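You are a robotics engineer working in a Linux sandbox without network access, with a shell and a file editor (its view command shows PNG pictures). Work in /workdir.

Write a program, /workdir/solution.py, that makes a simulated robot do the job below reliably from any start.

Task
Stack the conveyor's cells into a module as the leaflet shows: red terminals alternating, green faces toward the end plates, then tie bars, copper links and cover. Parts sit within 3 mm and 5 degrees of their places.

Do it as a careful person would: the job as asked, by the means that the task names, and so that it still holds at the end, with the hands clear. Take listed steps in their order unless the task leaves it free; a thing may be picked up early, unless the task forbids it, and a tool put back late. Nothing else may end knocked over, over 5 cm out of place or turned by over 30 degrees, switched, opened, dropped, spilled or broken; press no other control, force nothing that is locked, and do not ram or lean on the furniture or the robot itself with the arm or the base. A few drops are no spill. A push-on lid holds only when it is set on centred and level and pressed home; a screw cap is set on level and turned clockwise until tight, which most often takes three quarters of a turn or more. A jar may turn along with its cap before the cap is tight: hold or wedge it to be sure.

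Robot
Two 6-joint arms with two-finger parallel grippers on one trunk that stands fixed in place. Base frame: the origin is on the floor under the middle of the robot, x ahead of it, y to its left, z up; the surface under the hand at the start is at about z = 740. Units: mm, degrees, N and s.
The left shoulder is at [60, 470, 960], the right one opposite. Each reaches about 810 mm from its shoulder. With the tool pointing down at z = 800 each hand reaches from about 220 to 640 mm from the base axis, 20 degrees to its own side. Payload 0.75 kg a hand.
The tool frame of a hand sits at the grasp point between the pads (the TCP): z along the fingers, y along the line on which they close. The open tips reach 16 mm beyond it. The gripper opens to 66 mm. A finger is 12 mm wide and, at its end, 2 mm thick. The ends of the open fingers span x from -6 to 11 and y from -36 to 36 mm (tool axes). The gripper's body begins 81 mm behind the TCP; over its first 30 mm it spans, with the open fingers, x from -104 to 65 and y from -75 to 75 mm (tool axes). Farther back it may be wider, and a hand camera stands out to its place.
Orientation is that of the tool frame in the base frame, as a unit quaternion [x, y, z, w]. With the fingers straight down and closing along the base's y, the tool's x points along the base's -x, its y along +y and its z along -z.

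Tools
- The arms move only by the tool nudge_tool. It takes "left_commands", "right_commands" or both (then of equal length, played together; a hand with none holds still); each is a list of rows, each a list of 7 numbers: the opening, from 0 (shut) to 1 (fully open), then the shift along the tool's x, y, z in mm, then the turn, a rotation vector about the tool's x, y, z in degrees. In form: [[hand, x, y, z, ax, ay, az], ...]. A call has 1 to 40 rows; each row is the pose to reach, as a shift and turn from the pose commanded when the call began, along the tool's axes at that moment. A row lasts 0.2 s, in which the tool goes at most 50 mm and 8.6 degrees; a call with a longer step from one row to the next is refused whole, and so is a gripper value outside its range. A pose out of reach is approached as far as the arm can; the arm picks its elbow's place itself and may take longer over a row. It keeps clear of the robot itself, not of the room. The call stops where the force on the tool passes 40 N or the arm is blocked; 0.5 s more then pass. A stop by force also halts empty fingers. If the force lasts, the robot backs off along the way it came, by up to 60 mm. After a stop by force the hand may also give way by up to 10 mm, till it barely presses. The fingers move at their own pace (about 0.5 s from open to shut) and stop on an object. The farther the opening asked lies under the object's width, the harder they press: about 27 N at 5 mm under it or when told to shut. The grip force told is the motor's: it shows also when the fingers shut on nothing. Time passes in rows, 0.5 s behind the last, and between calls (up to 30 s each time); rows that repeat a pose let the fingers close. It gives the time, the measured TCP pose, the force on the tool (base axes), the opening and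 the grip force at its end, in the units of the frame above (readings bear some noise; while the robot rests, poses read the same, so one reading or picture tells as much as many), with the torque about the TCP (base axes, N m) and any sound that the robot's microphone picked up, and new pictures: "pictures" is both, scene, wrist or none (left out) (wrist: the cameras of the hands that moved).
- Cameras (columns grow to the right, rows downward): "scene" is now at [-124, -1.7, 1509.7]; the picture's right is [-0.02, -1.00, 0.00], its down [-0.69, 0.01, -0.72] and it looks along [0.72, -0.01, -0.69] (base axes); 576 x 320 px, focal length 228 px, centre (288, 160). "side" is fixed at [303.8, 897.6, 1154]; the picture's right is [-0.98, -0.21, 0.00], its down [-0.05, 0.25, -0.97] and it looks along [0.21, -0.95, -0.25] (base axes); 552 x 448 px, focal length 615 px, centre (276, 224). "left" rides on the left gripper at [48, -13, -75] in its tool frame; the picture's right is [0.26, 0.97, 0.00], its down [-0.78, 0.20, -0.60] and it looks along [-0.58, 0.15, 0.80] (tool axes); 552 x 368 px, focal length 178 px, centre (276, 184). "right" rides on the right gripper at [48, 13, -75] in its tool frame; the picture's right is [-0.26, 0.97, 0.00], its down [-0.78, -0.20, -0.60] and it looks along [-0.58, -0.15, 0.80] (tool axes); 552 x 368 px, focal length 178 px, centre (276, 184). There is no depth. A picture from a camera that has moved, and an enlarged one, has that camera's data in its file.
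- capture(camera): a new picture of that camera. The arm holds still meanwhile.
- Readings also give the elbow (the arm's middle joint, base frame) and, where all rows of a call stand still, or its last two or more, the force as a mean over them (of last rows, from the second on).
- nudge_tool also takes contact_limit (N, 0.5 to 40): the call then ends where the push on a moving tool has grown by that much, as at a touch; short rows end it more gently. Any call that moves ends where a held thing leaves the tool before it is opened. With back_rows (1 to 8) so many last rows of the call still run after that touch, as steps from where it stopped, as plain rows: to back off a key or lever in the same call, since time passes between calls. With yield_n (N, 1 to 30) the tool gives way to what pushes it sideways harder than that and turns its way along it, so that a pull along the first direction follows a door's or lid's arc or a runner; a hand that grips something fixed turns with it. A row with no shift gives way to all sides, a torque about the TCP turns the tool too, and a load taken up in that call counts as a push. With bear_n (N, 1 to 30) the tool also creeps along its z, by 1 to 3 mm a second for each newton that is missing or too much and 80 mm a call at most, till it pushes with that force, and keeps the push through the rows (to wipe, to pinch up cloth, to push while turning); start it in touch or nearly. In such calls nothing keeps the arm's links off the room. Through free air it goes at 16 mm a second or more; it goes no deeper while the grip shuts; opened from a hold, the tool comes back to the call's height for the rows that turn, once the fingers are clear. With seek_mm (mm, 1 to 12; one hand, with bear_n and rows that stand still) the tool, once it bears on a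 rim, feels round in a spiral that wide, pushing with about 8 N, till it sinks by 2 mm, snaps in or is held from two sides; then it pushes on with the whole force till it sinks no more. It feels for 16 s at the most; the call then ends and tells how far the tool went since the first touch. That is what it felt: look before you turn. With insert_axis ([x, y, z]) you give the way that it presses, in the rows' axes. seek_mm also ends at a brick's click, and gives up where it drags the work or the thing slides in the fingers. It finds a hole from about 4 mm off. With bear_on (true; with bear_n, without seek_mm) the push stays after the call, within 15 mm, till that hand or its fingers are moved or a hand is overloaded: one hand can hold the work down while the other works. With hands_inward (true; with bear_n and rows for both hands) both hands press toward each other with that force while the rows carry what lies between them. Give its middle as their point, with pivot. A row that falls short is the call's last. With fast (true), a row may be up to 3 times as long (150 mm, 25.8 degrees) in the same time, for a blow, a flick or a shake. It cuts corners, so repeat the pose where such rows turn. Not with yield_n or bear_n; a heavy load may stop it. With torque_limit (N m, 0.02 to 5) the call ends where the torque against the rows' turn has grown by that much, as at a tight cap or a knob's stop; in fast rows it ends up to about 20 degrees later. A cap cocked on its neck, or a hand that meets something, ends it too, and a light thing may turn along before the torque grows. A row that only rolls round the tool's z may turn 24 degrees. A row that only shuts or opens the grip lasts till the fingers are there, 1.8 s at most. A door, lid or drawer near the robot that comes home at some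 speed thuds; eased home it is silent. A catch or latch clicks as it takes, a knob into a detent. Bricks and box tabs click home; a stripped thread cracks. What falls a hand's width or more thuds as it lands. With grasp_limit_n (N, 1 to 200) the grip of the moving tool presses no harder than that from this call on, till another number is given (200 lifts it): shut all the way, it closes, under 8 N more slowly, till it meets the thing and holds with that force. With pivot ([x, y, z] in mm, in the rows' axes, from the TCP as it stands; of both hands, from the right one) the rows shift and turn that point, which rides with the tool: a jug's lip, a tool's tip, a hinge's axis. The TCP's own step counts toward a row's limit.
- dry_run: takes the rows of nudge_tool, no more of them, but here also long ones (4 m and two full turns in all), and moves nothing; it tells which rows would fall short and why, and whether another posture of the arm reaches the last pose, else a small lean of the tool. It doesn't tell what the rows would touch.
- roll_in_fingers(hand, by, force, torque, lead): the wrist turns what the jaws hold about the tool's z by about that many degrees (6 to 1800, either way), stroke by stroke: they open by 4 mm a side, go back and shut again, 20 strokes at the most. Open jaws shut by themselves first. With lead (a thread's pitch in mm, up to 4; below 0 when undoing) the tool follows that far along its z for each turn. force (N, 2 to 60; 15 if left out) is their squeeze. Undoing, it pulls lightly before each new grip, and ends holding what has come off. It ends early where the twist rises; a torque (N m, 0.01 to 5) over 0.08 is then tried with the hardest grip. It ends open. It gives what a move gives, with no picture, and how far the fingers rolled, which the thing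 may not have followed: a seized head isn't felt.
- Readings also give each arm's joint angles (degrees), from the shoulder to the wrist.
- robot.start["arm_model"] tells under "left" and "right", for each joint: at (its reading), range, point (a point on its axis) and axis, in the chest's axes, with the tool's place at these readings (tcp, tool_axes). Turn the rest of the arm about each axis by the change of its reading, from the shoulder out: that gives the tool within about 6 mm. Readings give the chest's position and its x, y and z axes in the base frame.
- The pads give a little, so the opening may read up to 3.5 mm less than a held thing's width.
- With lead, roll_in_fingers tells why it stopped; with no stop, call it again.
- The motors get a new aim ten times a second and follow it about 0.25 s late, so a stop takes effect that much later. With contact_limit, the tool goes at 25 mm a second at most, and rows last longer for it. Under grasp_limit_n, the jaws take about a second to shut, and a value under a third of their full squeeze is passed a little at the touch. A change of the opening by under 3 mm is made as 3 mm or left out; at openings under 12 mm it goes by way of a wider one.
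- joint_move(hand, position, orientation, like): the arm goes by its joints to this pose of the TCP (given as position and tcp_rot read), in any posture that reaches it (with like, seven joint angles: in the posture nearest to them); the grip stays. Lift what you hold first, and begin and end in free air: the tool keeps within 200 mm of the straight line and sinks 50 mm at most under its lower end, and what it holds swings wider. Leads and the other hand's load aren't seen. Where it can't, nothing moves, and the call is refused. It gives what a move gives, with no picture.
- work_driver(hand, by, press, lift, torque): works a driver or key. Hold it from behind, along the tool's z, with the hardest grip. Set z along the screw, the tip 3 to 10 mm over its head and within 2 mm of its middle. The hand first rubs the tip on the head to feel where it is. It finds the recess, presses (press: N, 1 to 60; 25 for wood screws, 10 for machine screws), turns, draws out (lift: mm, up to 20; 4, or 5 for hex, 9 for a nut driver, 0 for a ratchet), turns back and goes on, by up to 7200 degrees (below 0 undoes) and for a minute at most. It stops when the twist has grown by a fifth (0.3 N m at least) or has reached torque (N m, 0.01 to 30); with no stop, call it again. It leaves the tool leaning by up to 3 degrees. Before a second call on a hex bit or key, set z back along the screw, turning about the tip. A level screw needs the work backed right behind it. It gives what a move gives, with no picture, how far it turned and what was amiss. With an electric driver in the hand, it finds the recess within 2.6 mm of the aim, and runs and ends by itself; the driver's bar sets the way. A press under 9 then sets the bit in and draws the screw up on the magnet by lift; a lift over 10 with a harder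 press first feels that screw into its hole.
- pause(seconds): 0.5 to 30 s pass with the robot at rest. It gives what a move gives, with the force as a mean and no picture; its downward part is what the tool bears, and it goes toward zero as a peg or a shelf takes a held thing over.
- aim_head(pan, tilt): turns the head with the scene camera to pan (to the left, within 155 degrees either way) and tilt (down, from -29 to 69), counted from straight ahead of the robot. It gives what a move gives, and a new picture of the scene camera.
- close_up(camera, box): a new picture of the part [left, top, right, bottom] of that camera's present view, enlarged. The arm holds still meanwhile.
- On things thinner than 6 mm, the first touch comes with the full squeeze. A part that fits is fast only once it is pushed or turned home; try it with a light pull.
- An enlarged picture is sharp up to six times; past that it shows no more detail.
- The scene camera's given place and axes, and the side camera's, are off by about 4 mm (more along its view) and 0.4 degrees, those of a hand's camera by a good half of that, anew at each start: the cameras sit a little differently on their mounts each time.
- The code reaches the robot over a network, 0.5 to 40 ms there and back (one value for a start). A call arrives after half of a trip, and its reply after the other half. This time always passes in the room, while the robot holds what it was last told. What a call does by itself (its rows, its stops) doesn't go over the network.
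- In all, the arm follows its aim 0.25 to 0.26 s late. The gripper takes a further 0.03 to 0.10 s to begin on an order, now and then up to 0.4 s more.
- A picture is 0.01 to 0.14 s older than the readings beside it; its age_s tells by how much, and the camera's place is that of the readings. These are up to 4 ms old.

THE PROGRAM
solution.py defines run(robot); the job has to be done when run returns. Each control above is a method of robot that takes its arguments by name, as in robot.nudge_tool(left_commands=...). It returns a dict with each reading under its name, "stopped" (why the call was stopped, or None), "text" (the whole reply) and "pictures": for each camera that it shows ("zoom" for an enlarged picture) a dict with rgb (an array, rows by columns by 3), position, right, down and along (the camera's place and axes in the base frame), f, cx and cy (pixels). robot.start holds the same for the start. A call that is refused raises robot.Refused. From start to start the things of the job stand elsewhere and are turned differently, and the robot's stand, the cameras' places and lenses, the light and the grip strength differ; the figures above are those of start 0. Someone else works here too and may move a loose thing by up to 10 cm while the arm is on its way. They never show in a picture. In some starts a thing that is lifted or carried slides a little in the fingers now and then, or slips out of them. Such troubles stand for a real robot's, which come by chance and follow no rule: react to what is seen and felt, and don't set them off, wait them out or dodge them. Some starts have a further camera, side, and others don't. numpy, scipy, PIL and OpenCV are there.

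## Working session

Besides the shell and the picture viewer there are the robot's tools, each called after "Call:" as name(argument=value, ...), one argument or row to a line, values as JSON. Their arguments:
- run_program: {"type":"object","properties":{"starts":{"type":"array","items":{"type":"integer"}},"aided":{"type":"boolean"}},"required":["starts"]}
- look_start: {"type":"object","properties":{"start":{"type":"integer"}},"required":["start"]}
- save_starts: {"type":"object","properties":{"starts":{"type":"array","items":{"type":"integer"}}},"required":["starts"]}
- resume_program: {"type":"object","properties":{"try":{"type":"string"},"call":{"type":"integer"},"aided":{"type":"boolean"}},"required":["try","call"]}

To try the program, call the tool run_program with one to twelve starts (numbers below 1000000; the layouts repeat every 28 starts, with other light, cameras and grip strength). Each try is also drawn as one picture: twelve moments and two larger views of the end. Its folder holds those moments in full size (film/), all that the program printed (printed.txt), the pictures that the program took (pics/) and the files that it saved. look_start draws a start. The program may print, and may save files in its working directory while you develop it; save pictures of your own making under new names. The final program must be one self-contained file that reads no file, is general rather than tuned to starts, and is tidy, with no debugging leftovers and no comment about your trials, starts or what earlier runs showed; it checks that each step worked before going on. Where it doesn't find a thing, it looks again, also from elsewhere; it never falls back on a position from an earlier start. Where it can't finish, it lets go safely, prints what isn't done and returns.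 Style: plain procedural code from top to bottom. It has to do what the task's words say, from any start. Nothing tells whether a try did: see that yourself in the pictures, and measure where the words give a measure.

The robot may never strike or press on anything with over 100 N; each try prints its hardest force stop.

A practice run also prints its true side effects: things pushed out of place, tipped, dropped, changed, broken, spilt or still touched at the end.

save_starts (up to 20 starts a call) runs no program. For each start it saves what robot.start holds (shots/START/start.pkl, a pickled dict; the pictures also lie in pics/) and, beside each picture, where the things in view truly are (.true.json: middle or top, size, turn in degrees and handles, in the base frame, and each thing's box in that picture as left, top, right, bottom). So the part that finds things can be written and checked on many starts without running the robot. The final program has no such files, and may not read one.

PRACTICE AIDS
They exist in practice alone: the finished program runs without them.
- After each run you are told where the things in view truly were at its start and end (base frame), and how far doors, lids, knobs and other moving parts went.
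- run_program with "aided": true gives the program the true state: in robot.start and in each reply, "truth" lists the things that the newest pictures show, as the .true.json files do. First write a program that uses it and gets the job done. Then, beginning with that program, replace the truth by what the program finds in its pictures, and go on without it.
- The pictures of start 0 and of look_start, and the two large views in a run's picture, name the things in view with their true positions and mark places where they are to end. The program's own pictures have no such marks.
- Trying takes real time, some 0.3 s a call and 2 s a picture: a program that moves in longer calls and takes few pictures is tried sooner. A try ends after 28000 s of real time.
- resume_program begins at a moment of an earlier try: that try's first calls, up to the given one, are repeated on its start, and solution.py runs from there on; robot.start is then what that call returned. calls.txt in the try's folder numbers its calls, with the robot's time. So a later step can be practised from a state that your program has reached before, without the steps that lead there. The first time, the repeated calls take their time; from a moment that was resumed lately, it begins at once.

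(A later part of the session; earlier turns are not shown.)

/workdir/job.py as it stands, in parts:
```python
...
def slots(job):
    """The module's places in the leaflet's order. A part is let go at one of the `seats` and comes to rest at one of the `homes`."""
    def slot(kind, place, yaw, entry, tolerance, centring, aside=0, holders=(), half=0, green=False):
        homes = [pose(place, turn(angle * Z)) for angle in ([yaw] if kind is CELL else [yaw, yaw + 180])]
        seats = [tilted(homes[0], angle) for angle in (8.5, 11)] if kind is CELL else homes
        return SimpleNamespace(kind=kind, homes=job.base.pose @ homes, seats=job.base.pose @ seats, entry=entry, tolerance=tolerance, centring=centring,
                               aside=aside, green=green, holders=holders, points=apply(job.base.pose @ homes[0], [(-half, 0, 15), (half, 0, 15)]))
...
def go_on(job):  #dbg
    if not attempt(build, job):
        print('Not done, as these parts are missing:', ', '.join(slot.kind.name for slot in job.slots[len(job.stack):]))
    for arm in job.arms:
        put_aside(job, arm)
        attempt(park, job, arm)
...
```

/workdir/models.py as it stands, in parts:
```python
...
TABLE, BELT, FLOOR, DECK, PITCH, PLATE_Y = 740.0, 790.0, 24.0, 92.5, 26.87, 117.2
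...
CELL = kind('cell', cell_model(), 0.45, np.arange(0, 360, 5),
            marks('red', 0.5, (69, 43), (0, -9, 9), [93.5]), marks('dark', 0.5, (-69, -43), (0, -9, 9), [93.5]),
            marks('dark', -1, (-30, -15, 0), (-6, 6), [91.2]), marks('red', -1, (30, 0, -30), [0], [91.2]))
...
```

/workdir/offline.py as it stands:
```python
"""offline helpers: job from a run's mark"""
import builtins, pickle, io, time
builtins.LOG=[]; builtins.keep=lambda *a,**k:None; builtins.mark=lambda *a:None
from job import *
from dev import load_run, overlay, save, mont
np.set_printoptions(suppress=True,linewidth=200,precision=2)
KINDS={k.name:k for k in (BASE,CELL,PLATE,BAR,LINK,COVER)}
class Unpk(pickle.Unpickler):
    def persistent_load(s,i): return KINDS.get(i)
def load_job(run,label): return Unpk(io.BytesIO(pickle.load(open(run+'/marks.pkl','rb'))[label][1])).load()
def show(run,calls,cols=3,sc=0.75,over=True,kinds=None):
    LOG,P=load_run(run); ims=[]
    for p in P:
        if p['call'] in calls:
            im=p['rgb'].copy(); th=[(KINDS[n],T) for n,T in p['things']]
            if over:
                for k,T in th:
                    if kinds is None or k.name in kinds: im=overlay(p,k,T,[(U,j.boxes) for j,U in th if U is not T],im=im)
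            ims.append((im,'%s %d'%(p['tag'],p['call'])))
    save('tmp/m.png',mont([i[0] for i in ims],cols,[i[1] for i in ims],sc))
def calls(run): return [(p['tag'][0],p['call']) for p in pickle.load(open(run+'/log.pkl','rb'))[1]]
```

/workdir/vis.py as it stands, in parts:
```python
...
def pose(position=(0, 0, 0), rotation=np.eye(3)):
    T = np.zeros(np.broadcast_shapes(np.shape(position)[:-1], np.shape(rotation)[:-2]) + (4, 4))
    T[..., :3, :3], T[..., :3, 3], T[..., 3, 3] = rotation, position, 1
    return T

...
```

Call:
run_program(
  starts=[8,9,10,11,14,16,17,18,20,22,23,25],
)

```text
start 8: the program ran to its end; ended at 9 s after 9 calls; force stops 0; side effects: none; picture: runs/025_start8/film.png
truly, at the start (base frame, mm): green-faced short cell middle [333.0, 167.0, 842.0], turned -180.0 degrees; short cell middle [405.0, 167.0, 842.0], turned -180.0 degrees; short cell middle [477.0, 167.0, 842.0], turned -180.0 degrees; short cell middle [549.0, 167.0, 842.0], turned -180.0 degrees; short cell middle [333.0, 333.0, 842.0], turned -180.0 degrees; short cell middle [405.0, 333.0, 842.0], turned -180.0 degrees; short cell middle [549.0, 333.0, 842.0], turned -180.0 degrees; green-faced short cell middle [477.0, 333.0, 842.0], turned -180.0 degrees; eared end plate middle [637.0, -251.0, 802.0], turned -14.0 degrees; tie bar middle [412.0, -447.0, 745.0], turned -90.0 degrees; eared end plate middle [648.0, -44.0, 802.0], turned 10.0 degrees; tie bar middle [446.0, -455.0, 745.0], turned -90.0 degrees; copper link middle [288.0, -150.0, 745.0], turned 119.0 degrees; copper link middle [332.0, -481.0, 745.0], turned 138.0 degrees; copper link middle [338.0, -386.0, 745.0], turned -162.0 degrees; copper link middle [374.0, -658.0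, 745.0], turned 69.0 degrees
truly, at the end (base frame, mm): green-faced short cell middle [333.0, 167.0, 842.0], turned -180.0 degrees; short cell middle [405.0, 167.0, 842.0], turned -180.0 degrees; short cell middle [477.0, 167.0, 842.0], turned -180.0 degrees; short cell middle [549.0, 167.0, 842.0], turned -180.0 degrees; short cell middle [333.0, 333.0, 842.0], turned -180.0 degrees; short cell middle [405.0, 333.0, 842.0], turned -180.0 degrees; short cell middle [549.0, 333.0, 842.0], turned -180.0 degrees; green-faced short cell middle [477.0, 333.0, 842.0], turned -180.0 degrees; eared end plate middle [637.0, -251.0, 802.0], turned -14.0 degrees; tie bar middle [412.0, -447.0, 745.0], turned -90.0 degrees; eared end plate middle [648.0, -44.0, 802.0], turned 10.0 degrees; tie bar middle [446.0, -455.0, 745.0], turned -90.0 degrees; copper link middle [288.0, -150.0, 745.0], turned 119.0 degrees; copper link middle [332.0, -481.0, 745.0], turned 138.0 degrees; copper link middle [338.0, -386.0, 745.0], turned -162.0 degrees; copper link middle [374.0, -658.0, 745.0], turned 69.0 degrees

start 9: the program ran to its end; ended at 9 s after 9 calls; force stops 0; side effects: none; picture: runs/025_start9/film.png
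truly, at the start (base frame, mm): green-faced short cell middle [333.0, 117.0, 842.0], turned -180.0 degrees; short cell middle [405.0, 117.0, 842.0], turned -180.0 degrees; short cell middle [477.0, 117.0, 842.0], turned -180.0 degrees; short cell middle [549.0, 117.0, 842.0], turned -180.0 degrees; short cell middle [333.0, 283.0, 842.0], turned -180.0 degrees; short cell middle [405.0, 283.0, 842.0], turned -180.0 degrees; short cell middle [549.0, 283.0, 842.0], turned -180.0 degrees; green-faced short cell middle [477.0, 283.0, 842.0], turned -180.0 degrees; eared end plate middle [651.0, -258.0, 802.0], turned 2.0 degrees; tie bar middle [411.0, -484.0, 745.0], turned -89.0 degrees; eared end plate middle [618.0, -31.0, 802.0], turned 0.0 degrees; tie bar middle [456.0, -519.0, 745.0], turned -89.0 degrees; copper link middle [295.0, -377.0, 745.0], turned 20.0 degrees; copper link middle [286.0, -307.0, 745.0], turned -89.0 degrees; copper link middle [307.0, -692.0, 745.0], turned 88.0 degrees; copper link middle [289.0, -551.0, 745.0], turned -98.0 degrees
truly, at the end (base frame, mm): green-faced short cell middle [333.0, 117.0, 842.0], turned -180.0 degrees; short cell middle [405.0, 117.0, 842.0], turned -180.0 degrees; short cell middle [477.0, 117.0, 842.0], turned -180.0 degrees; short cell middle [549.0, 117.0, 842.0], turned -180.0 degrees; short cell middle [333.0, 283.0, 842.0], turned -180.0 degrees; short cell middle [405.0, 283.0, 842.0], turned -180.0 degrees; short cell middle [549.0, 283.0, 842.0], turned -180.0 degrees; green-faced short cell middle [477.0, 283.0, 842.0], turned -180.0 degrees; eared end plate middle [651.0, -258.0, 802.0], turned 2.0 degrees; tie bar middle [411.0, -484.0, 745.0], turned -89.0 degrees; eared end plate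 middle [618.0, -31.0, 802.0], turned 0.0 degrees; tie bar middle [456.0, -519.0, 745.0], turned -89.0 degrees; copper link middle [295.0, -377.0, 745.0], turned 20.0 degrees; copper link middle [286.0, -307.0, 745.0], turned -89.0 degrees; copper link middle [307.0, -692.0, 745.0], turned 88.0 degrees; copper link middle [289.0, -551.0, 745.0], turned -98.0 degrees

start 10: the program ran to its end; ended at 9 s after 9 calls; force stops 0; side effects: none; picture: runs/025_start10/film.png
truly, at the start (base frame, mm): green-faced short cell middle [333.0, 167.0, 842.0], turned -180.0 degrees; short cell middle [405.0, 167.0, 842.0], turned -180.0 degrees; short cell middle [477.0, 167.0, 842.0], turned -180.0 degrees; short cell middle [549.0, 167.0, 842.0], turned -180.0 degrees; short cell middle [333.0, 333.0, 842.0], turned -180.0 degrees; short cell middle [405.0, 333.0, 842.0], turned -180.0 degrees; short cell middle [549.0, 333.0, 842.0], turned -180.0 degrees; green-faced short cell middle [477.0, 333.0, 842.0], turned -180.0 degrees; eared end plate middle [657.0, -187.0, 802.0], turned 9.0 degrees; tie bar middle [379.0, -449.0, 745.0], turned -90.0 degrees; eared end plate middle [595.0, -35.0, 802.0], turned -7.0 degrees; tie bar middle [447.0, -461.0, 745.0], turned -90.0 degrees; copper link middle [303.0, -164.0, 745.0], turned -90.0 degrees; copper link middle [328.0, -416.0, 745.0], turned 73.0 degrees; copper link middle [554.0, -335.0, 745.0], turned -28.0 degrees; copper link middle [307.0, -643.0, 745.0], turned -141.0 degrees
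truly, at the end (base frame, mm): green-faced short cell middle [333.0, 167.0, 842.0], turned -180.0 degrees; short cell middle [405.0, 167.0, 842.0], turned -180.0 degrees; short cell middle [477.0, 167.0, 842.0], turned -180.0 degrees; short cell middle [549.0, 167.0, 842.0], turned -180.0 degrees; short cell middle [333.0, 333.0, 842.0], turned -180.0 degrees; short cell middle [405.0, 333.0, 842.0], turned -180.0 degrees; short cell middle [549.0, 333.0, 842.0], turned -180.0 degrees; green-faced short cell middle [477.0, 333.0, 842.0], turned -180.0 degrees; eared end plate middle [657.0, -187.0, 802.0], turned 9.0 degrees; tie bar middle [379.0, -449.0, 745.0], turned -90.0 degrees; eared end plate middle [595.0, -35.0, 802.0], turned -7.0 degrees; tie bar middle [447.0, -461.0, 745.0], turned -90.0 degrees; copper link middle [303.0, -164.0, 745.0], turned -90.0 degrees; copper link middle [328.0, -416.0, 745.0], turned 73.0 degrees; copper link middle [554.0, -335.0, 745.0], turned -28.0 degrees; copper link middle [307.0, -643.0, 745.0], turned -141.0 degrees

start 11: the program ran to its end; ended at 9 s after 9 calls; force stops 0; side effects: none; picture: runs/025_start11/film.png
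truly, at the start (base frame, mm): green-faced short cell middle [333.0, 117.0, 842.0], turned -180.0 degrees; short cell middle [405.0, 117.0, 842.0], turned -180.0 degrees; short cell middle [477.0, 117.0, 842.0], turned -180.0 degrees; short cell middle [549.0, 117.0, 842.0], turned -180.0 degrees; short cell middle [333.0, 283.0, 842.0], turned -180.0 degrees; short cell middle [405.0, 283.0, 842.0], turned -180.0 degrees; short cell middle [549.0, 283.0, 842.0], turned -180.0 degrees; green-faced short cell middle [477.0, 283.0, 842.0], turned -180.0 degrees; eared end plate middle [637.0, -291.0, 802.0], turned -25.0 degrees; tie bar middle [402.0, -621.0, 745.0], turned 87.0 degrees; eared end plate middle [621.0, -85.0, 802.0], turned 27.0 degrees; tie bar middle [479.0, -534.0, 745.0], turned -91.0 degrees; copper link middle [310.0, -467.0, 745.0], turned -83.0 degrees; copper link middle [275.0, -156.0, 745.0], turned 63.0 degrees; copper link middle [333.0, -630.0, 745.0], turned -122.0 degrees; copper link middle [330.0, -699.0, 745.0], turned 144.0 degrees
truly, at the end (base frame, mm): green-faced short cell middle [333.0, 117.0, 842.0], turned -180.0 degrees; short cell middle [405.0, 117.0, 842.0], turned -180.0 degrees; short cell middle [477.0, 117.0, 842.0], turned -180.0 degrees; short cell middle [549.0, 117.0, 842.0], turned -180.0 degrees; short cell middle [333.0, 283.0, 842.0], turned -180.0 degrees; short cell middle [405.0, 283.0, 842.0], turned -180.0 degrees; short cell middle [549.0, 283.0, 842.0], turned -180.0 degrees; green-faced short cell middle [477.0, 283.0, 842.0], turned -180.0 degrees; eared end plate middle [637.0, -291.0, 802.0], turned -25.0 degrees; tie bar middle [402.0, -621.0, 745.0], turned 87.0 degrees; eared end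 plate middle [621.0, -85.0, 802.0], turned 27.0 degrees; tie bar middle [479.0, -534.0, 745.0], turned -91.0 degrees; copper link middle [310.0, -467.0, 745.0], turned -83.0 degrees; copper link middle [275.0, -156.0, 745.0], turned 63.0 degrees; copper link middle [333.0, -630.0, 745.0], turned -122.0 degrees; copper link middle [330.0, -699.0, 745.0], turned 144.0 degrees

start 14: the program ran to its end; ended at 9 s after 9 calls; force stops 0; side effects: none; picture: runs/025_start14/film.png
truly, at the start (base frame, mm): green-faced short cell middle [333.0, 117.0, 842.0], turned -180.0 degrees; short cell middle [405.0, 117.0, 842.0], turned -180.0 degrees; short cell middle [477.0, 117.0, 842.0], turned -180.0 degrees; short cell middle [549.0, 117.0, 842.0], turned -180.0 degrees; short cell middle [333.0, 283.0, 842.0], turned -180.0 degrees; short cell middle [405.0, 283.0, 842.0], turned -180.0 degrees; short cell middle [549.0, 283.0, 842.0], turned -180.0 degrees; green-faced short cell middle [477.0, 283.0, 842.0], turned -180.0 degrees; eared end plate middle [677.0, -246.0, 802.0], turned -8.0 degrees; tie bar middle [408.0, -507.0, 745.0], turned -92.0 degrees; eared end plate middle [602.0, -70.0, 802.0], turned 10.0 degrees; tie bar middle [452.0, -486.0, 745.0], turned -89.0 degrees; copper link middle [289.0, -245.0, 745.0], turned 178.0 degrees; copper link middle [344.0, -731.0, 745.0], turned 117.0 degrees; copper link middle [338.0, -500.0, 745.0], turned -58.0 degrees; copper link middle [353.0, -669.0, 745.0], turned -176.0 degrees
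truly, at the end (base frame, mm): green-faced short cell middle [333.0, 117.0, 842.0], turned -180.0 degrees; short cell middle [405.0, 117.0, 842.0], turned -180.0 degrees; short cell middle [477.0, 117.0, 842.0], turned -180.0 degrees; short cell middle [549.0, 117.0, 842.0], turned -180.0 degrees; short cell middle [333.0, 283.0, 842.0], turned -180.0 degrees; short cell middle [405.0, 283.0, 842.0], turned -180.0 degrees; short cell middle [549.0, 283.0, 842.0], turned -180.0 degrees; green-faced short cell middle [477.0, 283.0, 842.0], turned -180.0 degrees; eared end plate middle [677.0, -246.0, 802.0], turned -8.0 degrees; tie bar middle [408.0, -507.0, 745.0], turned -92.0 degrees; eared end plate middle [602.0, -70.0, 802.0], turned 10.0 degrees; tie bar middle [452.0, -486.0, 745.0], turned -89.0 degrees; copper link middle [289.0, -245.0, 745.0], turned 178.0 degrees; copper link middle [344.0, -731.0, 745.0], turned 117.0 degrees; copper link middle [338.0, -500.0, 745.0], turned -58.0 degrees; copper link middle [353.0, -669.0, 745.0], turned -176.0 degrees

start 16: the program ran to its end; ended at 9 s after 9 calls; force stops 0; side effects: none; picture: runs/025_start16/film.png
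truly, at the start (base frame, mm): green-faced short cell middle [383.0, 117.0, 842.0], turned -180.0 degrees; short cell middle [455.0, 117.0, 842.0], turned -180.0 degrees; short cell middle [527.0, 117.0, 842.0], turned -180.0 degrees; short cell middle [599.0, 117.0, 842.0], turned -180.0 degrees; short cell middle [383.0, 283.0, 842.0], turned -180.0 degrees; short cell middle [455.0, 283.0, 842.0], turned -180.0 degrees; short cell middle [599.0, 283.0, 842.0], turned -180.0 degrees; green-faced short cell middle [527.0, 283.0, 842.0], turned -180.0 degrees; eared end plate middle [712.0, -277.0, 802.0], turned 0.0 degrees; tie bar middle [463.0, -498.0, 745.0], turned -90.0 degrees; eared end plate middle [653.0, -136.0, 802.0], turned 5.0 degrees; tie bar middle [503.0, -496.0, 745.0], turned -89.0 degrees; copper link middle [341.0, -288.0, 745.0], turned -32.0 degrees; copper link middle [366.0, -365.0, 745.0], turned 17.0 degrees; copper link middle [361.0, -721.0, 745.0], turned -157.0 degrees; copper link middle [493.0, -702.0, 745.0], turned -136.0 degrees
truly, at the end (base frame, mm): green-faced short cell middle [383.0, 117.0, 842.0], turned -180.0 degrees; short cell middle [455.0, 117.0, 842.0], turned -180.0 degrees; short cell middle [527.0, 117.0, 842.0], turned -180.0 degrees; short cell middle [599.0, 117.0, 842.0], turned -180.0 degrees; short cell middle [383.0, 283.0, 842.0], turned -180.0 degrees; short cell middle [455.0, 283.0, 842.0], turned -180.0 degrees; short cell middle [599.0, 283.0, 842.0], turned -180.0 degrees; green-faced short cell middle [527.0, 283.0, 842.0], turned -180.0 degrees; eared end plate middle [712.0, -277.0, 802.0], turned 0.0 degrees; tie bar middle [463.0, -498.0, 745.0], turned -90.0 degrees; eared end plate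 middle [653.0, -136.0, 802.0], turned 5.0 degrees; tie bar middle [503.0, -496.0, 745.0], turned -89.0 degrees; copper link middle [341.0, -288.0, 745.0], turned -32.0 degrees; copper link middle [366.0, -365.0, 745.0], turned 17.0 degrees; copper link middle [361.0, -721.0, 745.0], turned -157.0 degrees; copper link middle [493.0, -702.0, 745.0], turned -136.0 degrees

start 17: the program ran to its end; ended at 9 s after 9 calls; force stops 0; side effects: none; picture: runs/025_start17/film.png
truly, at the start (base frame, mm): green-faced short cell middle [333.0, 167.0, 842.0], turned -180.0 degrees; short cell middle [405.0, 167.0, 842.0], turned -180.0 degrees; short cell middle [477.0, 167.0, 842.0], turned -180.0 degrees; short cell middle [549.0, 167.0, 842.0], turned -180.0 degrees; short cell middle [333.0, 333.0, 842.0], turned -180.0 degrees; short cell middle [405.0, 333.0, 842.0], turned -180.0 degrees; short cell middle [549.0, 333.0, 842.0], turned -180.0 degrees; green-faced short cell middle [477.0, 333.0, 842.0], turned -180.0 degrees; eared end plate middle [647.0, -233.0, 802.0], turned 1.0 degrees; tie bar middle [400.0, -465.0, 745.0], turned -91.0 degrees; eared end plate middle [620.0, -32.0, 802.0], turned 3.0 degrees; tie bar middle [467.0, -444.0, 745.0], turned -100.0 degrees; copper link middle [269.0, -400.0, 745.0], turned -88.0 degrees; copper link middle [302.0, -245.0, 745.0], turned 133.0 degrees; copper link middle [314.0, -574.0, 745.0], turned 135.0 degrees; copper link middle [308.0, -404.0, 745.0], turned -84.0 degrees
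truly, at the end (base frame, mm): green-faced short cell middle [333.0, 167.0, 842.0], turned -180.0 degrees; short cell middle [405.0, 167.0, 842.0], turned -180.0 degrees; short cell middle [477.0, 167.0, 842.0], turned -180.0 degrees; short cell middle [549.0, 167.0, 842.0], turned -180.0 degrees; short cell middle [333.0, 333.0, 842.0], turned -180.0 degrees; short cell middle [405.0, 333.0, 842.0], turned -180.0 degrees; short cell middle [549.0, 333.0, 842.0], turned -180.0 degrees; green-faced short cell middle [477.0, 333.0, 842.0], turned -180.0 degrees; eared end plate middle [647.0, -233.0, 802.0], turned 1.0 degrees; tie bar middle [400.0, -465.0, 745.0], turned -91.0 degrees; eared end plate middle [620.0, -32.0, 802.0], turned 3.0 degrees; tie bar middle [467.0, -444.0, 745.0], turned -100.0 degrees; copper link middle [269.0, -400.0, 745.0], turned -88.0 degrees; copper link middle [302.0, -245.0, 745.0], turned 133.0 degrees; copper link middle [314.0, -574.0, 745.0], turned 135.0 degrees; copper link middle [308.0, -404.0, 745.0], turned -84.0 degrees

start 18: the program ran to its end; ended at 9 s after 9 calls; force stops 0; side effects: none; picture: runs/025_start18/film.png
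truly, at the start (base frame, mm): green-faced short cell middle [333.0, 117.0, 842.0], turned -180.0 degrees; short cell middle [405.0, 117.0, 842.0], turned -180.0 degrees; short cell middle [477.0, 117.0, 842.0], turned -180.0 degrees; short cell middle [549.0, 117.0, 842.0], turned -180.0 degrees; short cell middle [333.0, 283.0, 842.0], turned -180.0 degrees; short cell middle [405.0, 283.0, 842.0], turned -180.0 degrees; short cell middle [549.0, 283.0, 842.0], turned -180.0 degrees; green-faced short cell middle [477.0, 283.0, 842.0], turned -180.0 degrees; eared end plate middle [661.0, -238.0, 802.0], turned -13.0 degrees; tie bar middle [408.0, -484.0, 745.0], turned -91.0 degrees; eared end plate middle [597.0, -85.0, 802.0], turned 6.0 degrees; tie bar middle [478.0, -549.0, 745.0], turned -89.0 degrees; copper link middle [305.0, -201.0, 745.0], turned -93.0 degrees; copper link middle [291.0, -442.0, 745.0], turned -83.0 degrees; copper link middle [317.0, -509.0, 745.0], turned 168.0 degrees; copper link middle [295.0, -633.0, 745.0], turned -74.0 degrees
truly, at the end (base frame, mm): green-faced short cell middle [333.0, 117.0, 842.0], turned -180.0 degrees; short cell middle [405.0, 117.0, 842.0], turned -180.0 degrees; short cell middle [477.0, 117.0, 842.0], turned -180.0 degrees; short cell middle [549.0, 117.0, 842.0], turned -180.0 degrees; short cell middle [333.0, 283.0, 842.0], turned -180.0 degrees; short cell middle [405.0, 283.0, 842.0], turned -180.0 degrees; short cell middle [549.0, 283.0, 842.0], turned -180.0 degrees; green-faced short cell middle [477.0, 283.0, 842.0], turned -180.0 degrees; eared end plate middle [661.0, -238.0, 802.0], turned -13.0 degrees; tie bar middle [408.0, -484.0, 745.0], turned -91.0 degrees; eared end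 plate middle [597.0, -85.0, 802.0], turned 6.0 degrees; tie bar middle [478.0, -549.0, 745.0], turned -89.0 degrees; copper link middle [305.0, -201.0, 745.0], turned -93.0 degrees; copper link middle [291.0, -442.0, 745.0], turned -83.0 degrees; copper link middle [317.0, -509.0, 745.0], turned 168.0 degrees; copper link middle [295.0, -633.0, 745.0], turned -74.0 degrees

start 20: the program ran to its end; ended at 21 s after 10 calls; force stops 0; side effects: none; picture: runs/025_start20/film.png
truly, at the start (base frame, mm): green-faced short cell middle [333.0, 67.0, 842.0], turned -180.0 degrees; short cell middle [405.0, 67.0, 842.0], turned -180.0 degrees; short cell middle [477.0, 67.0, 842.0], turned -180.0 degrees; short cell middle [549.0, 67.0, 842.0], turned -180.0 degrees; short cell middle [333.0, 233.0, 842.0], turned -180.0 degrees; short cell middle [405.0, 233.0, 842.0], turned -180.0 degrees; short cell middle [549.0, 233.0, 842.0], turned -180.0 degrees; green-faced short cell middle [477.0, 233.0, 842.0], turned -180.0 degrees; eared end plate middle [594.0, -326.0, 802.0], turned -8.0 degrees; tie bar middle [403.0, -546.0, 745.0], turned -94.0 degrees; eared end plate middle [678.0, -221.0, 802.0], turned 20.0 degrees; tie bar middle [459.0, -570.0, 745.0], turned -90.0 degrees; copper link middle [296.0, -422.0, 745.0], turned 52.0 degrees; copper link middle [659.0, -429.0, 745.0], turned -170.0 degrees; copper link middle [387.0, -752.0, 745.0], turned -109.0 degrees; copper link middle [327.0, -571.0, 745.0], turned 69.0 degrees
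truly, at the end (base frame, mm): green-faced short cell middle [333.0, 67.0, 842.0], turned -180.0 degrees; short cell middle [405.0, 67.0, 842.0], turned -180.0 degrees; short cell middle [477.0, 67.0, 842.0], turned -180.0 degrees; short cell middle [549.0, 67.0, 842.0], turned -180.0 degrees; short cell middle [333.0, 233.0, 842.0], turned -180.0 degrees; short cell middle [405.0, 233.0, 842.0], turned -180.0 degrees; short cell middle [549.0, 233.0, 842.0], turned -180.0 degrees; green-faced short cell middle [477.0, 233.0, 842.0], turned -180.0 degrees; eared end plate middle [594.0, -326.0, 802.0], turned -8.0 degrees; tie bar middle [403.0, -546.0, 745.0], turned -94.0 degrees; eared end plate middle [678.0, -221.0, 802.0], turned 20.0 degrees; tie bar middle [459.0, -570.0, 745.0], turned -90.0 degrees; copper link middle [296.0, -422.0, 745.0], turned 52.0 degrees; copper link middle [659.0, -429.0, 745.0], turned -170.0 degrees; copper link middle [387.0, -752.0, 745.0], turned -109.0 degrees; copper link middle [327.0, -571.0, 745.0], turned 69.0 degrees

start 22: the program ran to its end; ended at 9 s after 9 calls; force stops 0; side effects: none; picture: runs/025_start22/film.png
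truly, at the start (base frame, mm): green-faced short cell middle [383.0, 67.0, 842.0], turned -180.0 degrees; short cell middle [455.0, 67.0, 842.0], turned -180.0 degrees; short cell middle [527.0, 67.0, 842.0], turned -180.0 degrees; short cell middle [599.0, 67.0, 842.0], turned -180.0 degrees; short cell middle [382.0, 275.0, 842.0], turned 1.0 degrees; short cell middle [455.0, 233.0, 842.0], turned -180.0 degrees; short cell middle [599.0, 233.0, 842.0], turned -180.0 degrees; green-faced short cell middle [527.0, 233.0, 842.0], turned -180.0 degrees; eared end plate middle [645.0, -329.0, 802.0], turned -5.0 degrees; tie bar middle [457.0, -549.0, 745.0], turned -90.0 degrees; eared end plate middle [666.0, -142.0, 802.0], turned 18.0 degrees; tie bar middle [497.0, -593.0, 745.0], turned -86.0 degrees; copper link middle [411.0, -528.0, 745.0], turned 68.0 degrees; copper link middle [348.0, -331.0, 745.0], turned 51.0 degrees; copper link middle [344.0, -565.0, 745.0], turned -75.0 degrees; copper link middle [374.0, -631.0, 745.0], turned -136.0 degrees
truly, at the end (base frame, mm): green-faced short cell middle [383.0, 67.0, 842.0], turned -180.0 degrees; short cell middle [455.0, 67.0, 842.0], turned -180.0 degrees; short cell middle [527.0, 67.0, 842.0], turned -180.0 degrees; short cell middle [599.0, 67.0, 842.0], turned -180.0 degrees; short cell middle [382.0, 275.0, 842.0], turned 1.0 degrees; short cell middle [455.0, 233.0, 842.0], turned -180.0 degrees; short cell middle [599.0, 233.0, 842.0], turned -180.0 degrees; green-faced short cell middle [527.0, 233.0, 842.0], turned -180.0 degrees; eared end plate middle [645.0, -329.0, 802.0], turned -5.0 degrees; tie bar middle [457.0, -549.0, 745.0], turned -90.0 degrees; eared end plate middle [666.0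, -142.0, 802.0], turned 18.0 degrees; tie bar middle [497.0, -593.0, 745.0], turned -86.0 degrees; copper link middle [411.0, -528.0, 745.0], turned 68.0 degrees; copper link middle [348.0, -331.0, 745.0], turned 51.0 degrees; copper link middle [344.0, -565.0, 745.0], turned -75.0 degrees; copper link middle [374.0, -631.0, 745.0], turned -136.0 degrees

start 23: the program ran to its end; ended at 9 s after 9 calls; force stops 0; side effects: none; picture: runs/025_start23/film.png
truly, at the start (base frame, mm): green-faced short cell middle [333.0, 167.0, 842.0], turned -180.0 degrees; short cell middle [405.0, 167.0, 842.0], turned -180.0 degrees; short cell middle [477.0, 167.0, 842.0], turned -180.0 degrees; short cell middle [549.0, 167.0, 842.0], turned -180.0 degrees; short cell middle [333.0, 333.0, 842.0], turned -180.0 degrees; short cell middle [405.0, 333.0, 842.0], turned -180.0 degrees; short cell middle [549.0, 333.0, 842.0], turned -180.0 degrees; green-faced short cell middle [477.0, 333.0, 842.0], turned -180.0 degrees; eared end plate middle [658.0, -234.0, 802.0], turned 7.0 degrees; tie bar middle [405.0, -474.0, 745.0], turned -91.0 degrees; eared end plate middle [619.0, -42.0, 802.0], turned -12.0 degrees; tie bar middle [459.0, -466.0, 745.0], turned -90.0 degrees; copper link middle [287.0, -311.0, 745.0], turned -48.0 degrees; copper link middle [349.0, -420.0, 745.0], turned -10.0 degrees; copper link middle [370.0, -679.0, 745.0], turned 127.0 degrees; copper link middle [292.0, -609.0, 745.0], turned 90.0 degrees
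truly, at the end (base frame, mm): green-faced short cell middle [333.0, 167.0, 842.0], turned -180.0 degrees; short cell middle [405.0, 167.0, 842.0], turned -180.0 degrees; short cell middle [477.0, 167.0, 842.0], turned -180.0 degrees; short cell middle [549.0, 167.0, 842.0], turned -180.0 degrees; short cell middle [333.0, 333.0, 842.0], turned -180.0 degrees; short cell middle [405.0, 333.0, 842.0], turned -180.0 degrees; short cell middle [549.0, 333.0, 842.0], turned -180.0 degrees; green-faced short cell middle [477.0, 333.0, 842.0], turned -180.0 degrees; eared end plate middle [658.0, -234.0, 802.0], turned 7.0 degrees; tie bar middle [405.0, -474.0, 745.0], turned -91.0 degrees; eared end plate middle [619.0, -42.0, 802.0], turned -12.0 degrees; tie bar middle [459.0, -466.0, 745.0], turned -90.0 degrees; copper link middle [287.0, -311.0, 745.0], turned -48.0 degrees; copper link middle [349.0, -420.0, 745.0], turned -10.0 degrees; copper link middle [370.0, -679.0, 745.0], turned 127.0 degrees; copper link middle [292.0, -609.0, 745.0], turned 90.0 degrees

start 25: the program ran to its end; ended at 9 s after 9 calls; force stops 0; side effects: none; picture: runs/025_start25/film.png
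truly, at the start (base frame, mm): green-faced short cell middle [333.0, 117.0, 842.0], turned -180.0 degrees; short cell middle [405.0, 117.0, 842.0], turned -180.0 degrees; short cell middle [477.0, 117.0, 842.0], turned -180.0 degrees; short cell middle [549.0, 117.0, 842.0], turned -180.0 degrees; short cell middle [333.0, 283.0, 842.0], turned -180.0 degrees; short cell middle [405.0, 283.0, 842.0], turned -180.0 degrees; short cell middle [549.0, 283.0, 842.0], turned -180.0 degrees; green-faced short cell middle [477.0, 283.0, 842.0], turned -180.0 degrees; eared end plate middle [612.0, -302.0, 802.0], turned 10.0 degrees; tie bar middle [406.0, -599.0, 745.0], turned 91.0 degrees; eared end plate middle [614.0, -61.0, 802.0], turned -11.0 degrees; tie bar middle [493.0, -491.0, 745.0], turned 97.0 degrees; copper link middle [348.0, -441.0, 745.0], turned 99.0 degrees; copper link middle [306.0, -169.0, 745.0], turned 103.0 degrees; copper link middle [287.0, -517.0, 745.0], turned -85.0 degrees; copper link middle [286.0, -392.0, 745.0], turned -34.0 degrees
truly, at the end (base frame, mm): green-faced short cell middle [333.0, 117.0, 842.0], turned -180.0 degrees; short cell middle [405.0, 117.0, 842.0], turned -180.0 degrees; short cell middle [477.0, 117.0, 842.0], turned -180.0 degrees; short cell middle [549.0, 117.0, 842.0], turned -180.0 degrees; short cell middle [333.0, 283.0, 842.0], turned -180.0 degrees; short cell middle [405.0, 283.0, 842.0], turned -180.0 degrees; short cell middle [549.0, 283.0, 842.0], turned -180.0 degrees; green-faced short cell middle [477.0, 283.0, 842.0], turned -180.0 degrees; eared end plate middle [612.0, -302.0, 802.0], turned 10.0 degrees; tie bar middle [406.0, -599.0, 745.0], turned 91.0 degrees; eared end plate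 middle [614.0, -61.0, 802.0], turned -11.0 degrees; tie bar middle [493.0, -491.0, 745.0], turned 97.0 degrees; copper link middle [348.0, -441.0, 745.0], turned 99.0 degrees; copper link middle [306.0, -169.0, 745.0], turned 103.0 degrees; copper link middle [287.0, -517.0, 745.0], turned -85.0 degrees; copper link middle [286.0, -392.0, 745.0], turned -34.0 degrees
```

```bash
cd /workdir && for s in 8 9 10 11 14 16 17 18 20 22 23 25; do echo -n "$s: "; grep -vE '^env|scipy|==|travel' runs/025_start$s/out.txt | tr '\n' ' ' | cut -c1-260; echo; done
cat > dry.py <<'E'
"""dry run of go_on on surveyed states: dry.py starts..."""
import sys, os
from offline import *
import job as J, find as F, contextlib
def state(s):
    for pre,label in (('025','seen'),('024','s0'),('022','end')):
        if os.path.exists('runs/%s_start%s'%(pre,s)):
            if pre=='024' and os.path.exists('runs/022_start%s'%s): continue
            job=load_job('runs/%s_start%s'%(pre,s),label); break
    for t in job.things:
        t.failures=[]; t.moved=False; t.green=bool(t.green)
        if t.kind is CELL: t.pose[2,3]=BELT
    job.lost=[]; job.searched=True; job.greens=2; job.slots=slots(job); job.stack=[]
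    job.conveyor=job.furniture[0][1][0]
    if pre=='022': job.table[0,0]=-193
    for a in job.arms: a.strength=11.0; a.error=np.zeros(15)
    return job
def take(job,arm,thing,grasp): job.cur=thing
def set_down(job,arm,goal): job.cur.pose=goal; job.cur.moved=True
def insert(job,arm,slot,seat): job.cur.pose=job.cur.home=min(slot.homes, key=lambda home: np.abs(home - seat).sum())
J.take,J.set_down,J.insert,J.park,J.make_room,J.inspect,J.search=take,set_down,insert,lambda *a:None,lambda *a:None,lambda *a:True,lambda *a:None
J.LAST=20
if __name__=='__main__':
  for s in sys.argv[1:]:
    job=state(s)
    t0=time.time(); buf=io.StringIO()
    with contextlib.redirect_stdout(buf): J.go_on(job)
    open('tmp/dry%s.txt'%s,'w').write(buf.getvalue()); out=[]; n_=0
    for l in buf.getvalue().splitlines():
        if l.startswith('PLAN'):
            n_+=1; w=l.split(); n='C' if 'cell' in l else 'P' if 'plate' in l else 'B' if 'bar' in l else 'K' if 'link' in l else 'V'
            if n in 'CP' and (int(w[2][1:])>7 and '(' not in l or int(w[2][1:])>13) or n not in 'CP' and ('(' in l or int(w[2][1:])>9): out.append(n+':'+' '.join(w[1:5]))
        elif l.startswith(('NO','Not')): out.append(l[:60])
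    print('**',s,'%.0fs'%(time.time()-t0),len(job.stack),'legs',n_,' | '.join(out),flush=True)
E
(python3 dry.py 4 13 6 12 19 21 15 > tmp/d1.txt 2>&1 &) ; python3 dry.py 0 7 16 26 24 22 2 > tmp/d2.txt 2>&1; sleep 20; cat tmp/d1.txt tmp/d2.txt
```

```text
8: cell 8 end plate 2 cover 1 tie bar 2 copper link 7 table [[-193.0, -557.0], [230.0, 181.0]] green [0.0, 0.0, 0.0, 1.0, 0.0, 0.0, 1.0, 0.0] 

9: cell 8 end plate 2 cover 1 tie bar 2 copper link 7 table [[-193.0, -527.0], [230.0, 245.0]] green [0.0, 0.0, 0.0, 0.0, 0.0, 0.0, 1.0, 1.0] 

10: cell 8 end plate 2 cover 1 tie bar 2 copper link 7 table [[-193.0, -558.0], [230.0, 190.0]] green [0.0, 0.0, 0.0, 0.0, 0.0, 1.0, 0.0, 1.0] 

11: cell 8 end plate 2 cover 1 tie bar 2 copper link 7 table [[-196.0, -561.0], [230.0, 182.0]] green [0.0, 0.0, 0.0, 0.0, 1.0, 0.0, 0.0, 1.0] 

14: cell 8 end plate 2 cover 1 tie bar 2 copper link 7 table [[-193.0, -568.0], [243.0, 204.0]] green [0.0, 0.0, 0.0, 0.0, 1.0, 0.0, 0.0, 1.0] 

16: cell 8 end plate 2 cover 1 tie bar 2 copper link 7 table [[-196.0, -549.0], [230.0, 175.0]] green [0.0, 0.0, 0.0, 1.0, 0.0, 0.0, 0.0, 1.0] 

17: cell 8 end plate 2 cover 1 tie bar 2 copper link 7 table [[-190.0, -488.0], [230.0, 194.0]] green [0.0, 0.0, 0.0, 0.0, 1.0, 0.0, 1.0, 0.0] 

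18: cell 8 end plate 2 cover 1 tie bar 2 copper link 7 table [[-193.0, -532.0], [233.0, 191.0]] green [0.0, 0.0, 0.0, 0.0, 0.0, 1.0, 0.0, 1.0] 

20: cell 7 end plate 2 cover 1 tie bar 2 copper link 6 table [[-193.0, -541.0], [261.0, 175.0]] green [0.0, 0.0, 0.98, 0.0, 0.0, 1.0, 0.0] 

22: cell 8 end plate 2 cover 1 tie bar 2 copper link 7 table [[-193.0, -540.0], [230.0, 180.0]] green [0.0, 0.0, 0.0, 0.0, 1.0, 0.0, 0.0, 1.0] 

23: cell 8 end plate 2 cover 1 tie bar 2 copper link 7 table [[-190.0, -565.0], [230.0, 182.0]] green [0.0, 0.0, 0.0, 0.0, 1.0, 0.0, 0.0, 1.0] 

25: cell 8 end plate 2 cover 1 tie bar 2 copper link 7 table [[-190.0, -546.0], [230.0, 213.0]] green [0.0, 0.0, 1.0, 0.0, 0.0, 0.0, 1.0, 0.0] 

** 4 13s 20 legs 26 C:r c8 L8a5 q45H>54Ht11/42 | C:l c12 L45 q37>62Ht11/37 | C:l c8 L30 q23>57Ht11/42 | C:l c8 L23a5 q46H>52Ht11/49 | K:r c10 L8 q45>23(-153,-249,0) | K:r c10 L8 q35>25(-73,-459,0) | P:l c18 L60xa10 q51H>54H(-173,-39,0) | K:r c12 L8 q23>45(-153,21,0)
** 13 12s 20 legs 26 P:r c14 L52x q53H>57(112,-522,0) | C:l c8 L30 q22>55Ht11/46 | K:r c11 L15 q30>26(-111,-224,0) | P:l c15 L45xa10 q48H>52H(-173,-45,0) | K:r c11 L8 q26>41(-173,-45,0)
** 6 6s 20 legs 26 P:r c16 L52xa10 q50H>54H(128,-182,0) | P:r c43 L45a30 q59H>63H(167,-61,0) | C:r c8 L15 q47H>51Ht11/49 | C:r c8 L8 q46H>53Ht8/45 | C:l c11 L45 q17>60Ht11/42 | C:l c9 L23 q37H>58Ht11/38 | P:r c16 L30xa10 q47H>52H(168,-121,0) | P:r c9 L45 q42>50H
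Traceback (most recent call last):
  File "/workdir/move.py", line 22, in attempt
    step(job, *arguments)
    ~~~~^^^^^^^^^^^^^^^^^
  File "/workdir/job.py", line 146, in build
    need(fill(job, slot), f'no {slot.kind.name} could be put in its place')
    ~~~~^^^^^^^^^^^^^^^^^^^^^^^^^^^^^^^^^^^^^^^^^^^^^^^^^^^^^^^^^^^^^^^^^^^
  File "/workdir/move.py", line 17, in need
    raise Mishap(failure)
move.Mishap: no cover could be put in its place

During handling of the above exception, another exception occurred:

Traceback (most recent call last):
  File "/workdir/dry.py", line 27, in <module>
    with contextlib.redirect_stdout(buf): J.go_on(job)
                                          ~~~~~~~^^^^^
  File "/workdir/job.py", line 158, in go_on
    if not attempt(build, job):
           ~~~~~~~^^^^^^^^^^^^
  File "/workdir/move.py", line 23, in attempt
    except (Mishap, job.robot.Refused) as mishap:
                    ^^^^^^^^^^^^^^^^^
AttributeError: 'NoneType' object has no attribute 'Refused'
** 0 8s 20 legs 31 P:r c14 L37x q51H>55H(147,-476,0) | P:r c14 L37x q52H>55H(147,-476,0) | K:r c9 L8 q32>49(107,-206,0)
** 7 6s 20 legs 26 P:l c21 L45a20 q48H>51(18,306,50)
** 16 9s 20 legs 31 P:r c15 L52x q46H>55H(123,-190,0) | K:r c9 L8 q31>23(-178,-459,0)
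** 26 9s 20 legs 31 K:r c9 L8 q49>35(-172,-532,0) | P:r c20 L60xa10 q58H>64H(107,-201,0) | C:r c9 L23a5 q44H>47Ht8/58 | K:r c9 L15 q32>32(-172,-472,0) | C:l c22 L45a10 q53H>59H(-153,69,0)
** 24 5s 20 legs 29 P:r c28 L60a20 q60H>63H(187,-109,0)
Traceback (most recent call last):
  File "/workdir/move.py", line 22, in attempt
    step(job, *arguments)
    ~~~~^^^^^^^^^^^^^^^^^
  File "/workdir/job.py", line 146, in build
    need(fill(job, slot), f'no {slot.kind.name} could be put in its place')
    ~~~~^^^^^^^^^^^^^^^^^^^^^^^^^^^^^^^^^^^^^^^^^^^^^^^^^^^^^^^^^^^^^^^^^^^
  File "/workdir/move.py", line 17, in need
    raise Mishap(failure)
move.Mishap: no copper link could be put in its place

During handling of the above exception, another exception occurred:

Traceback (most recent call last):
  File "/workdir/dry.py", line 27, in <module>
    with contextlib.redirect_stdout(buf): J.go_on(job)
                                          ~~~~~~~^^^^^
  File "/workdir/job.py", line 158, in go_on
    if not attempt(build, job):
           ~~~~~~~^^^^^^^^^^^^
  File "/workdir/move.py", line 23, in attempt
    except (Mishap, job.robot.Refused) as mishap:
                    ^^^^^^^^^^^^^^^^^
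AttributeError: 'NoneType' object has no attribute 'Refused'
```

```bash
cd /workdir && sed -i "s/    job.lost=\[\]; job.searched=True/    job.robot=SimpleNamespace(Refused=KeyboardInterrupt); job.lost=[]; job.searched=True/" dry.py; cat runs/025_start20/out.txt runs/025_start20/calls.txt | cut -c1-250; python3 -c "
from offline import *
print(calls('runs/025_start20')); show('runs/025_start20',[6,7,8,9],2,1.0)"; (python3 dry.py 12 19 21 15 8 9 10 > tmp/d1.txt 2>&1 &) ; python3 dry.py 22 2 11 14 17 18 23 25 1 > tmp/d2.txt 2>&1; sleep 5; cat tmp/d1.txt tmp/d2.txt
```

```text
env {'OPENBLAS_NUM_THREADS': '1', 'OMP_NUM_THREADS': '1'} 2 2
scipy_openblas_set_num_threads 1
scipy_openblas_set_num_threads64_ 1
== start call 0 t 0 wall 0 cpu 1 {}
cell 7
end plate 2
cover 1
tie bar 2
copper link 6
table [[-193.0, -541.0], [261.0, 175.0]] green [0.0, 0.0, 0.98, 0.0, 0.0, 1.0, 0.0]
== seen call 9 t 5 wall 24 cpu 10 {'joint_move': 5, 'aim_head': 2, 'close_up': 4}
  travel left 133.0 [[36.0, 40.0, 100.0], [36.0, 40.0, 100.0], [-10.0, 98.0, 93.0], [-10.0, 98.0, 93.0]]
== end call 10 t 21 wall 40 cpu 10 {'joint_move': 5, 'aim_head': 2, 'close_up': 4, 'nudge_tool': 16}
1 1.0 s joint_move
2 1.9 s joint_move
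3 4.1 s joint_move
4 5.2 s aim_head
5 5.6 s close_up
6 5.7 s close_up
7 5.7 s close_up
8 5.8 s close_up
9 20.8 s nudge_tool
[('s', 6), ('s', 7), ('s', 8), ('s', 9)]
** 12 14s 19 legs 32 P:r c19 L37a20 q56H>59H(-11,-444,0) | C:r c8 L23 q38H>45Ht8/61 | C:l c17 L37a5 q46H>53H(-53,472,50) | C:r c19 L52a5 q51H>59H(-124,472,50) | K:r c10 L8 q24>38(-131,-474,0) | C:l c34 L60a11 q56H>64H(-173,66,0) | K:r c15 L37a10 q26>49(-52,-354,0) | NO PLAN cover [ 745.34 -652.16  740.  ] | Not done, as these parts are missing: cover
** 19 7s 20 legs 30 P:r c26 L52a20 q58H>63H(147,-44,0) | C:r c9 L23a5 q45H>49Ht11/55 | C:l c15 L37a11 q49H>55H(-174,73,0) | K:r c10 L15a10 q24>42
** 21 7s 20 legs 29 P:r c29 L60xa20 q58H>65H(67,-511,0) | K:r c9 L8 q43>21(-173,-511,0) | C:l c8 L23a5 q30>56Ht11/40
** 15 5s 20 legs 28 P:r c10 L37 q48H>51 | P:r c23 L60a10 q60H>63H(186,-109,0) | C:l c8 L23a5 q30>58Ht11/38
** 8 4s 20 legs 28 P:r c23 L52xa20 q55H>64H(107,-197,0) | C:l c8 L23a5 q31>57Ht11/39
** 9 6s 20 legs 32 P:r c35 L52a30 q56H>59H(167,-16,0) | K:r c9 L8 q36>21(-111,-318,0)
** 10 7s 20 legs 28 P:r c15 L45xa10 q55H>58H(68,-528,0) | C:l c9 L23 q42H>58Ht11/38 | K:r c10 L30a10 q43>44
** 22 5s 18 legs 27 P:r c16 L52x q46H>57H(107,-210,0) | C:r c9 L23a5 q45H>48Ht8/56 | C:l c18 L37a14 q51H>55H(-173,90,0) | NO PLAN copper link [ 396.71 -408.27  740.  ] | Not done, as these parts are missing: copper link, cover
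** 2 8s 18 legs 26 C:r c8 L23 q32H>35t8/81 | C:r c16 L52a10 q52H>56H(146,-140,0) | P:r c14 L60 q52H>55(146,-110,0) | Not done, as these parts are missing: copper link, cover
** 11 8s 9 legs 18 P:r c9 L45 q44>8 | C:r c10 L30a5 q45H>51Ht8/54 | K:r c9 L8 q32>26(-178,-531,0) | NO PLAN end plate [625.87 -89.93 740.  ] | Not done, as these parts are missing: end plate, tie bar, ti
** 14 6s 20 legs 30 
** 17 5s 20 legs 29 P:r c35 L60a30 q56H>60H(171,-217,0)
** 18 8s 20 legs 31 P:r c23 L52a10 q57H>61H(187,-52,0) | K:r c11 L30a10 q23>38
** 23 6s 20 legs 30 P:r c20 L45a10 q57H>60H(190,-115,0) | K:r c9 L8 q33>23(-170,-535,0) | C:l c8 L30 q33>55Ht11/45
** 25 10s 20 legs 32 P:r c20 L52a10 q54H>57H(170,-67,0) | K:r c9 L8 q32>25(-131,-456,0) | K:r c10 L8a10 q16>41
** 1 6s 20 legs 29 K:r c9 L23 q37>27(-133,-454,0) | K:r c10 L8a10 q16>44
```

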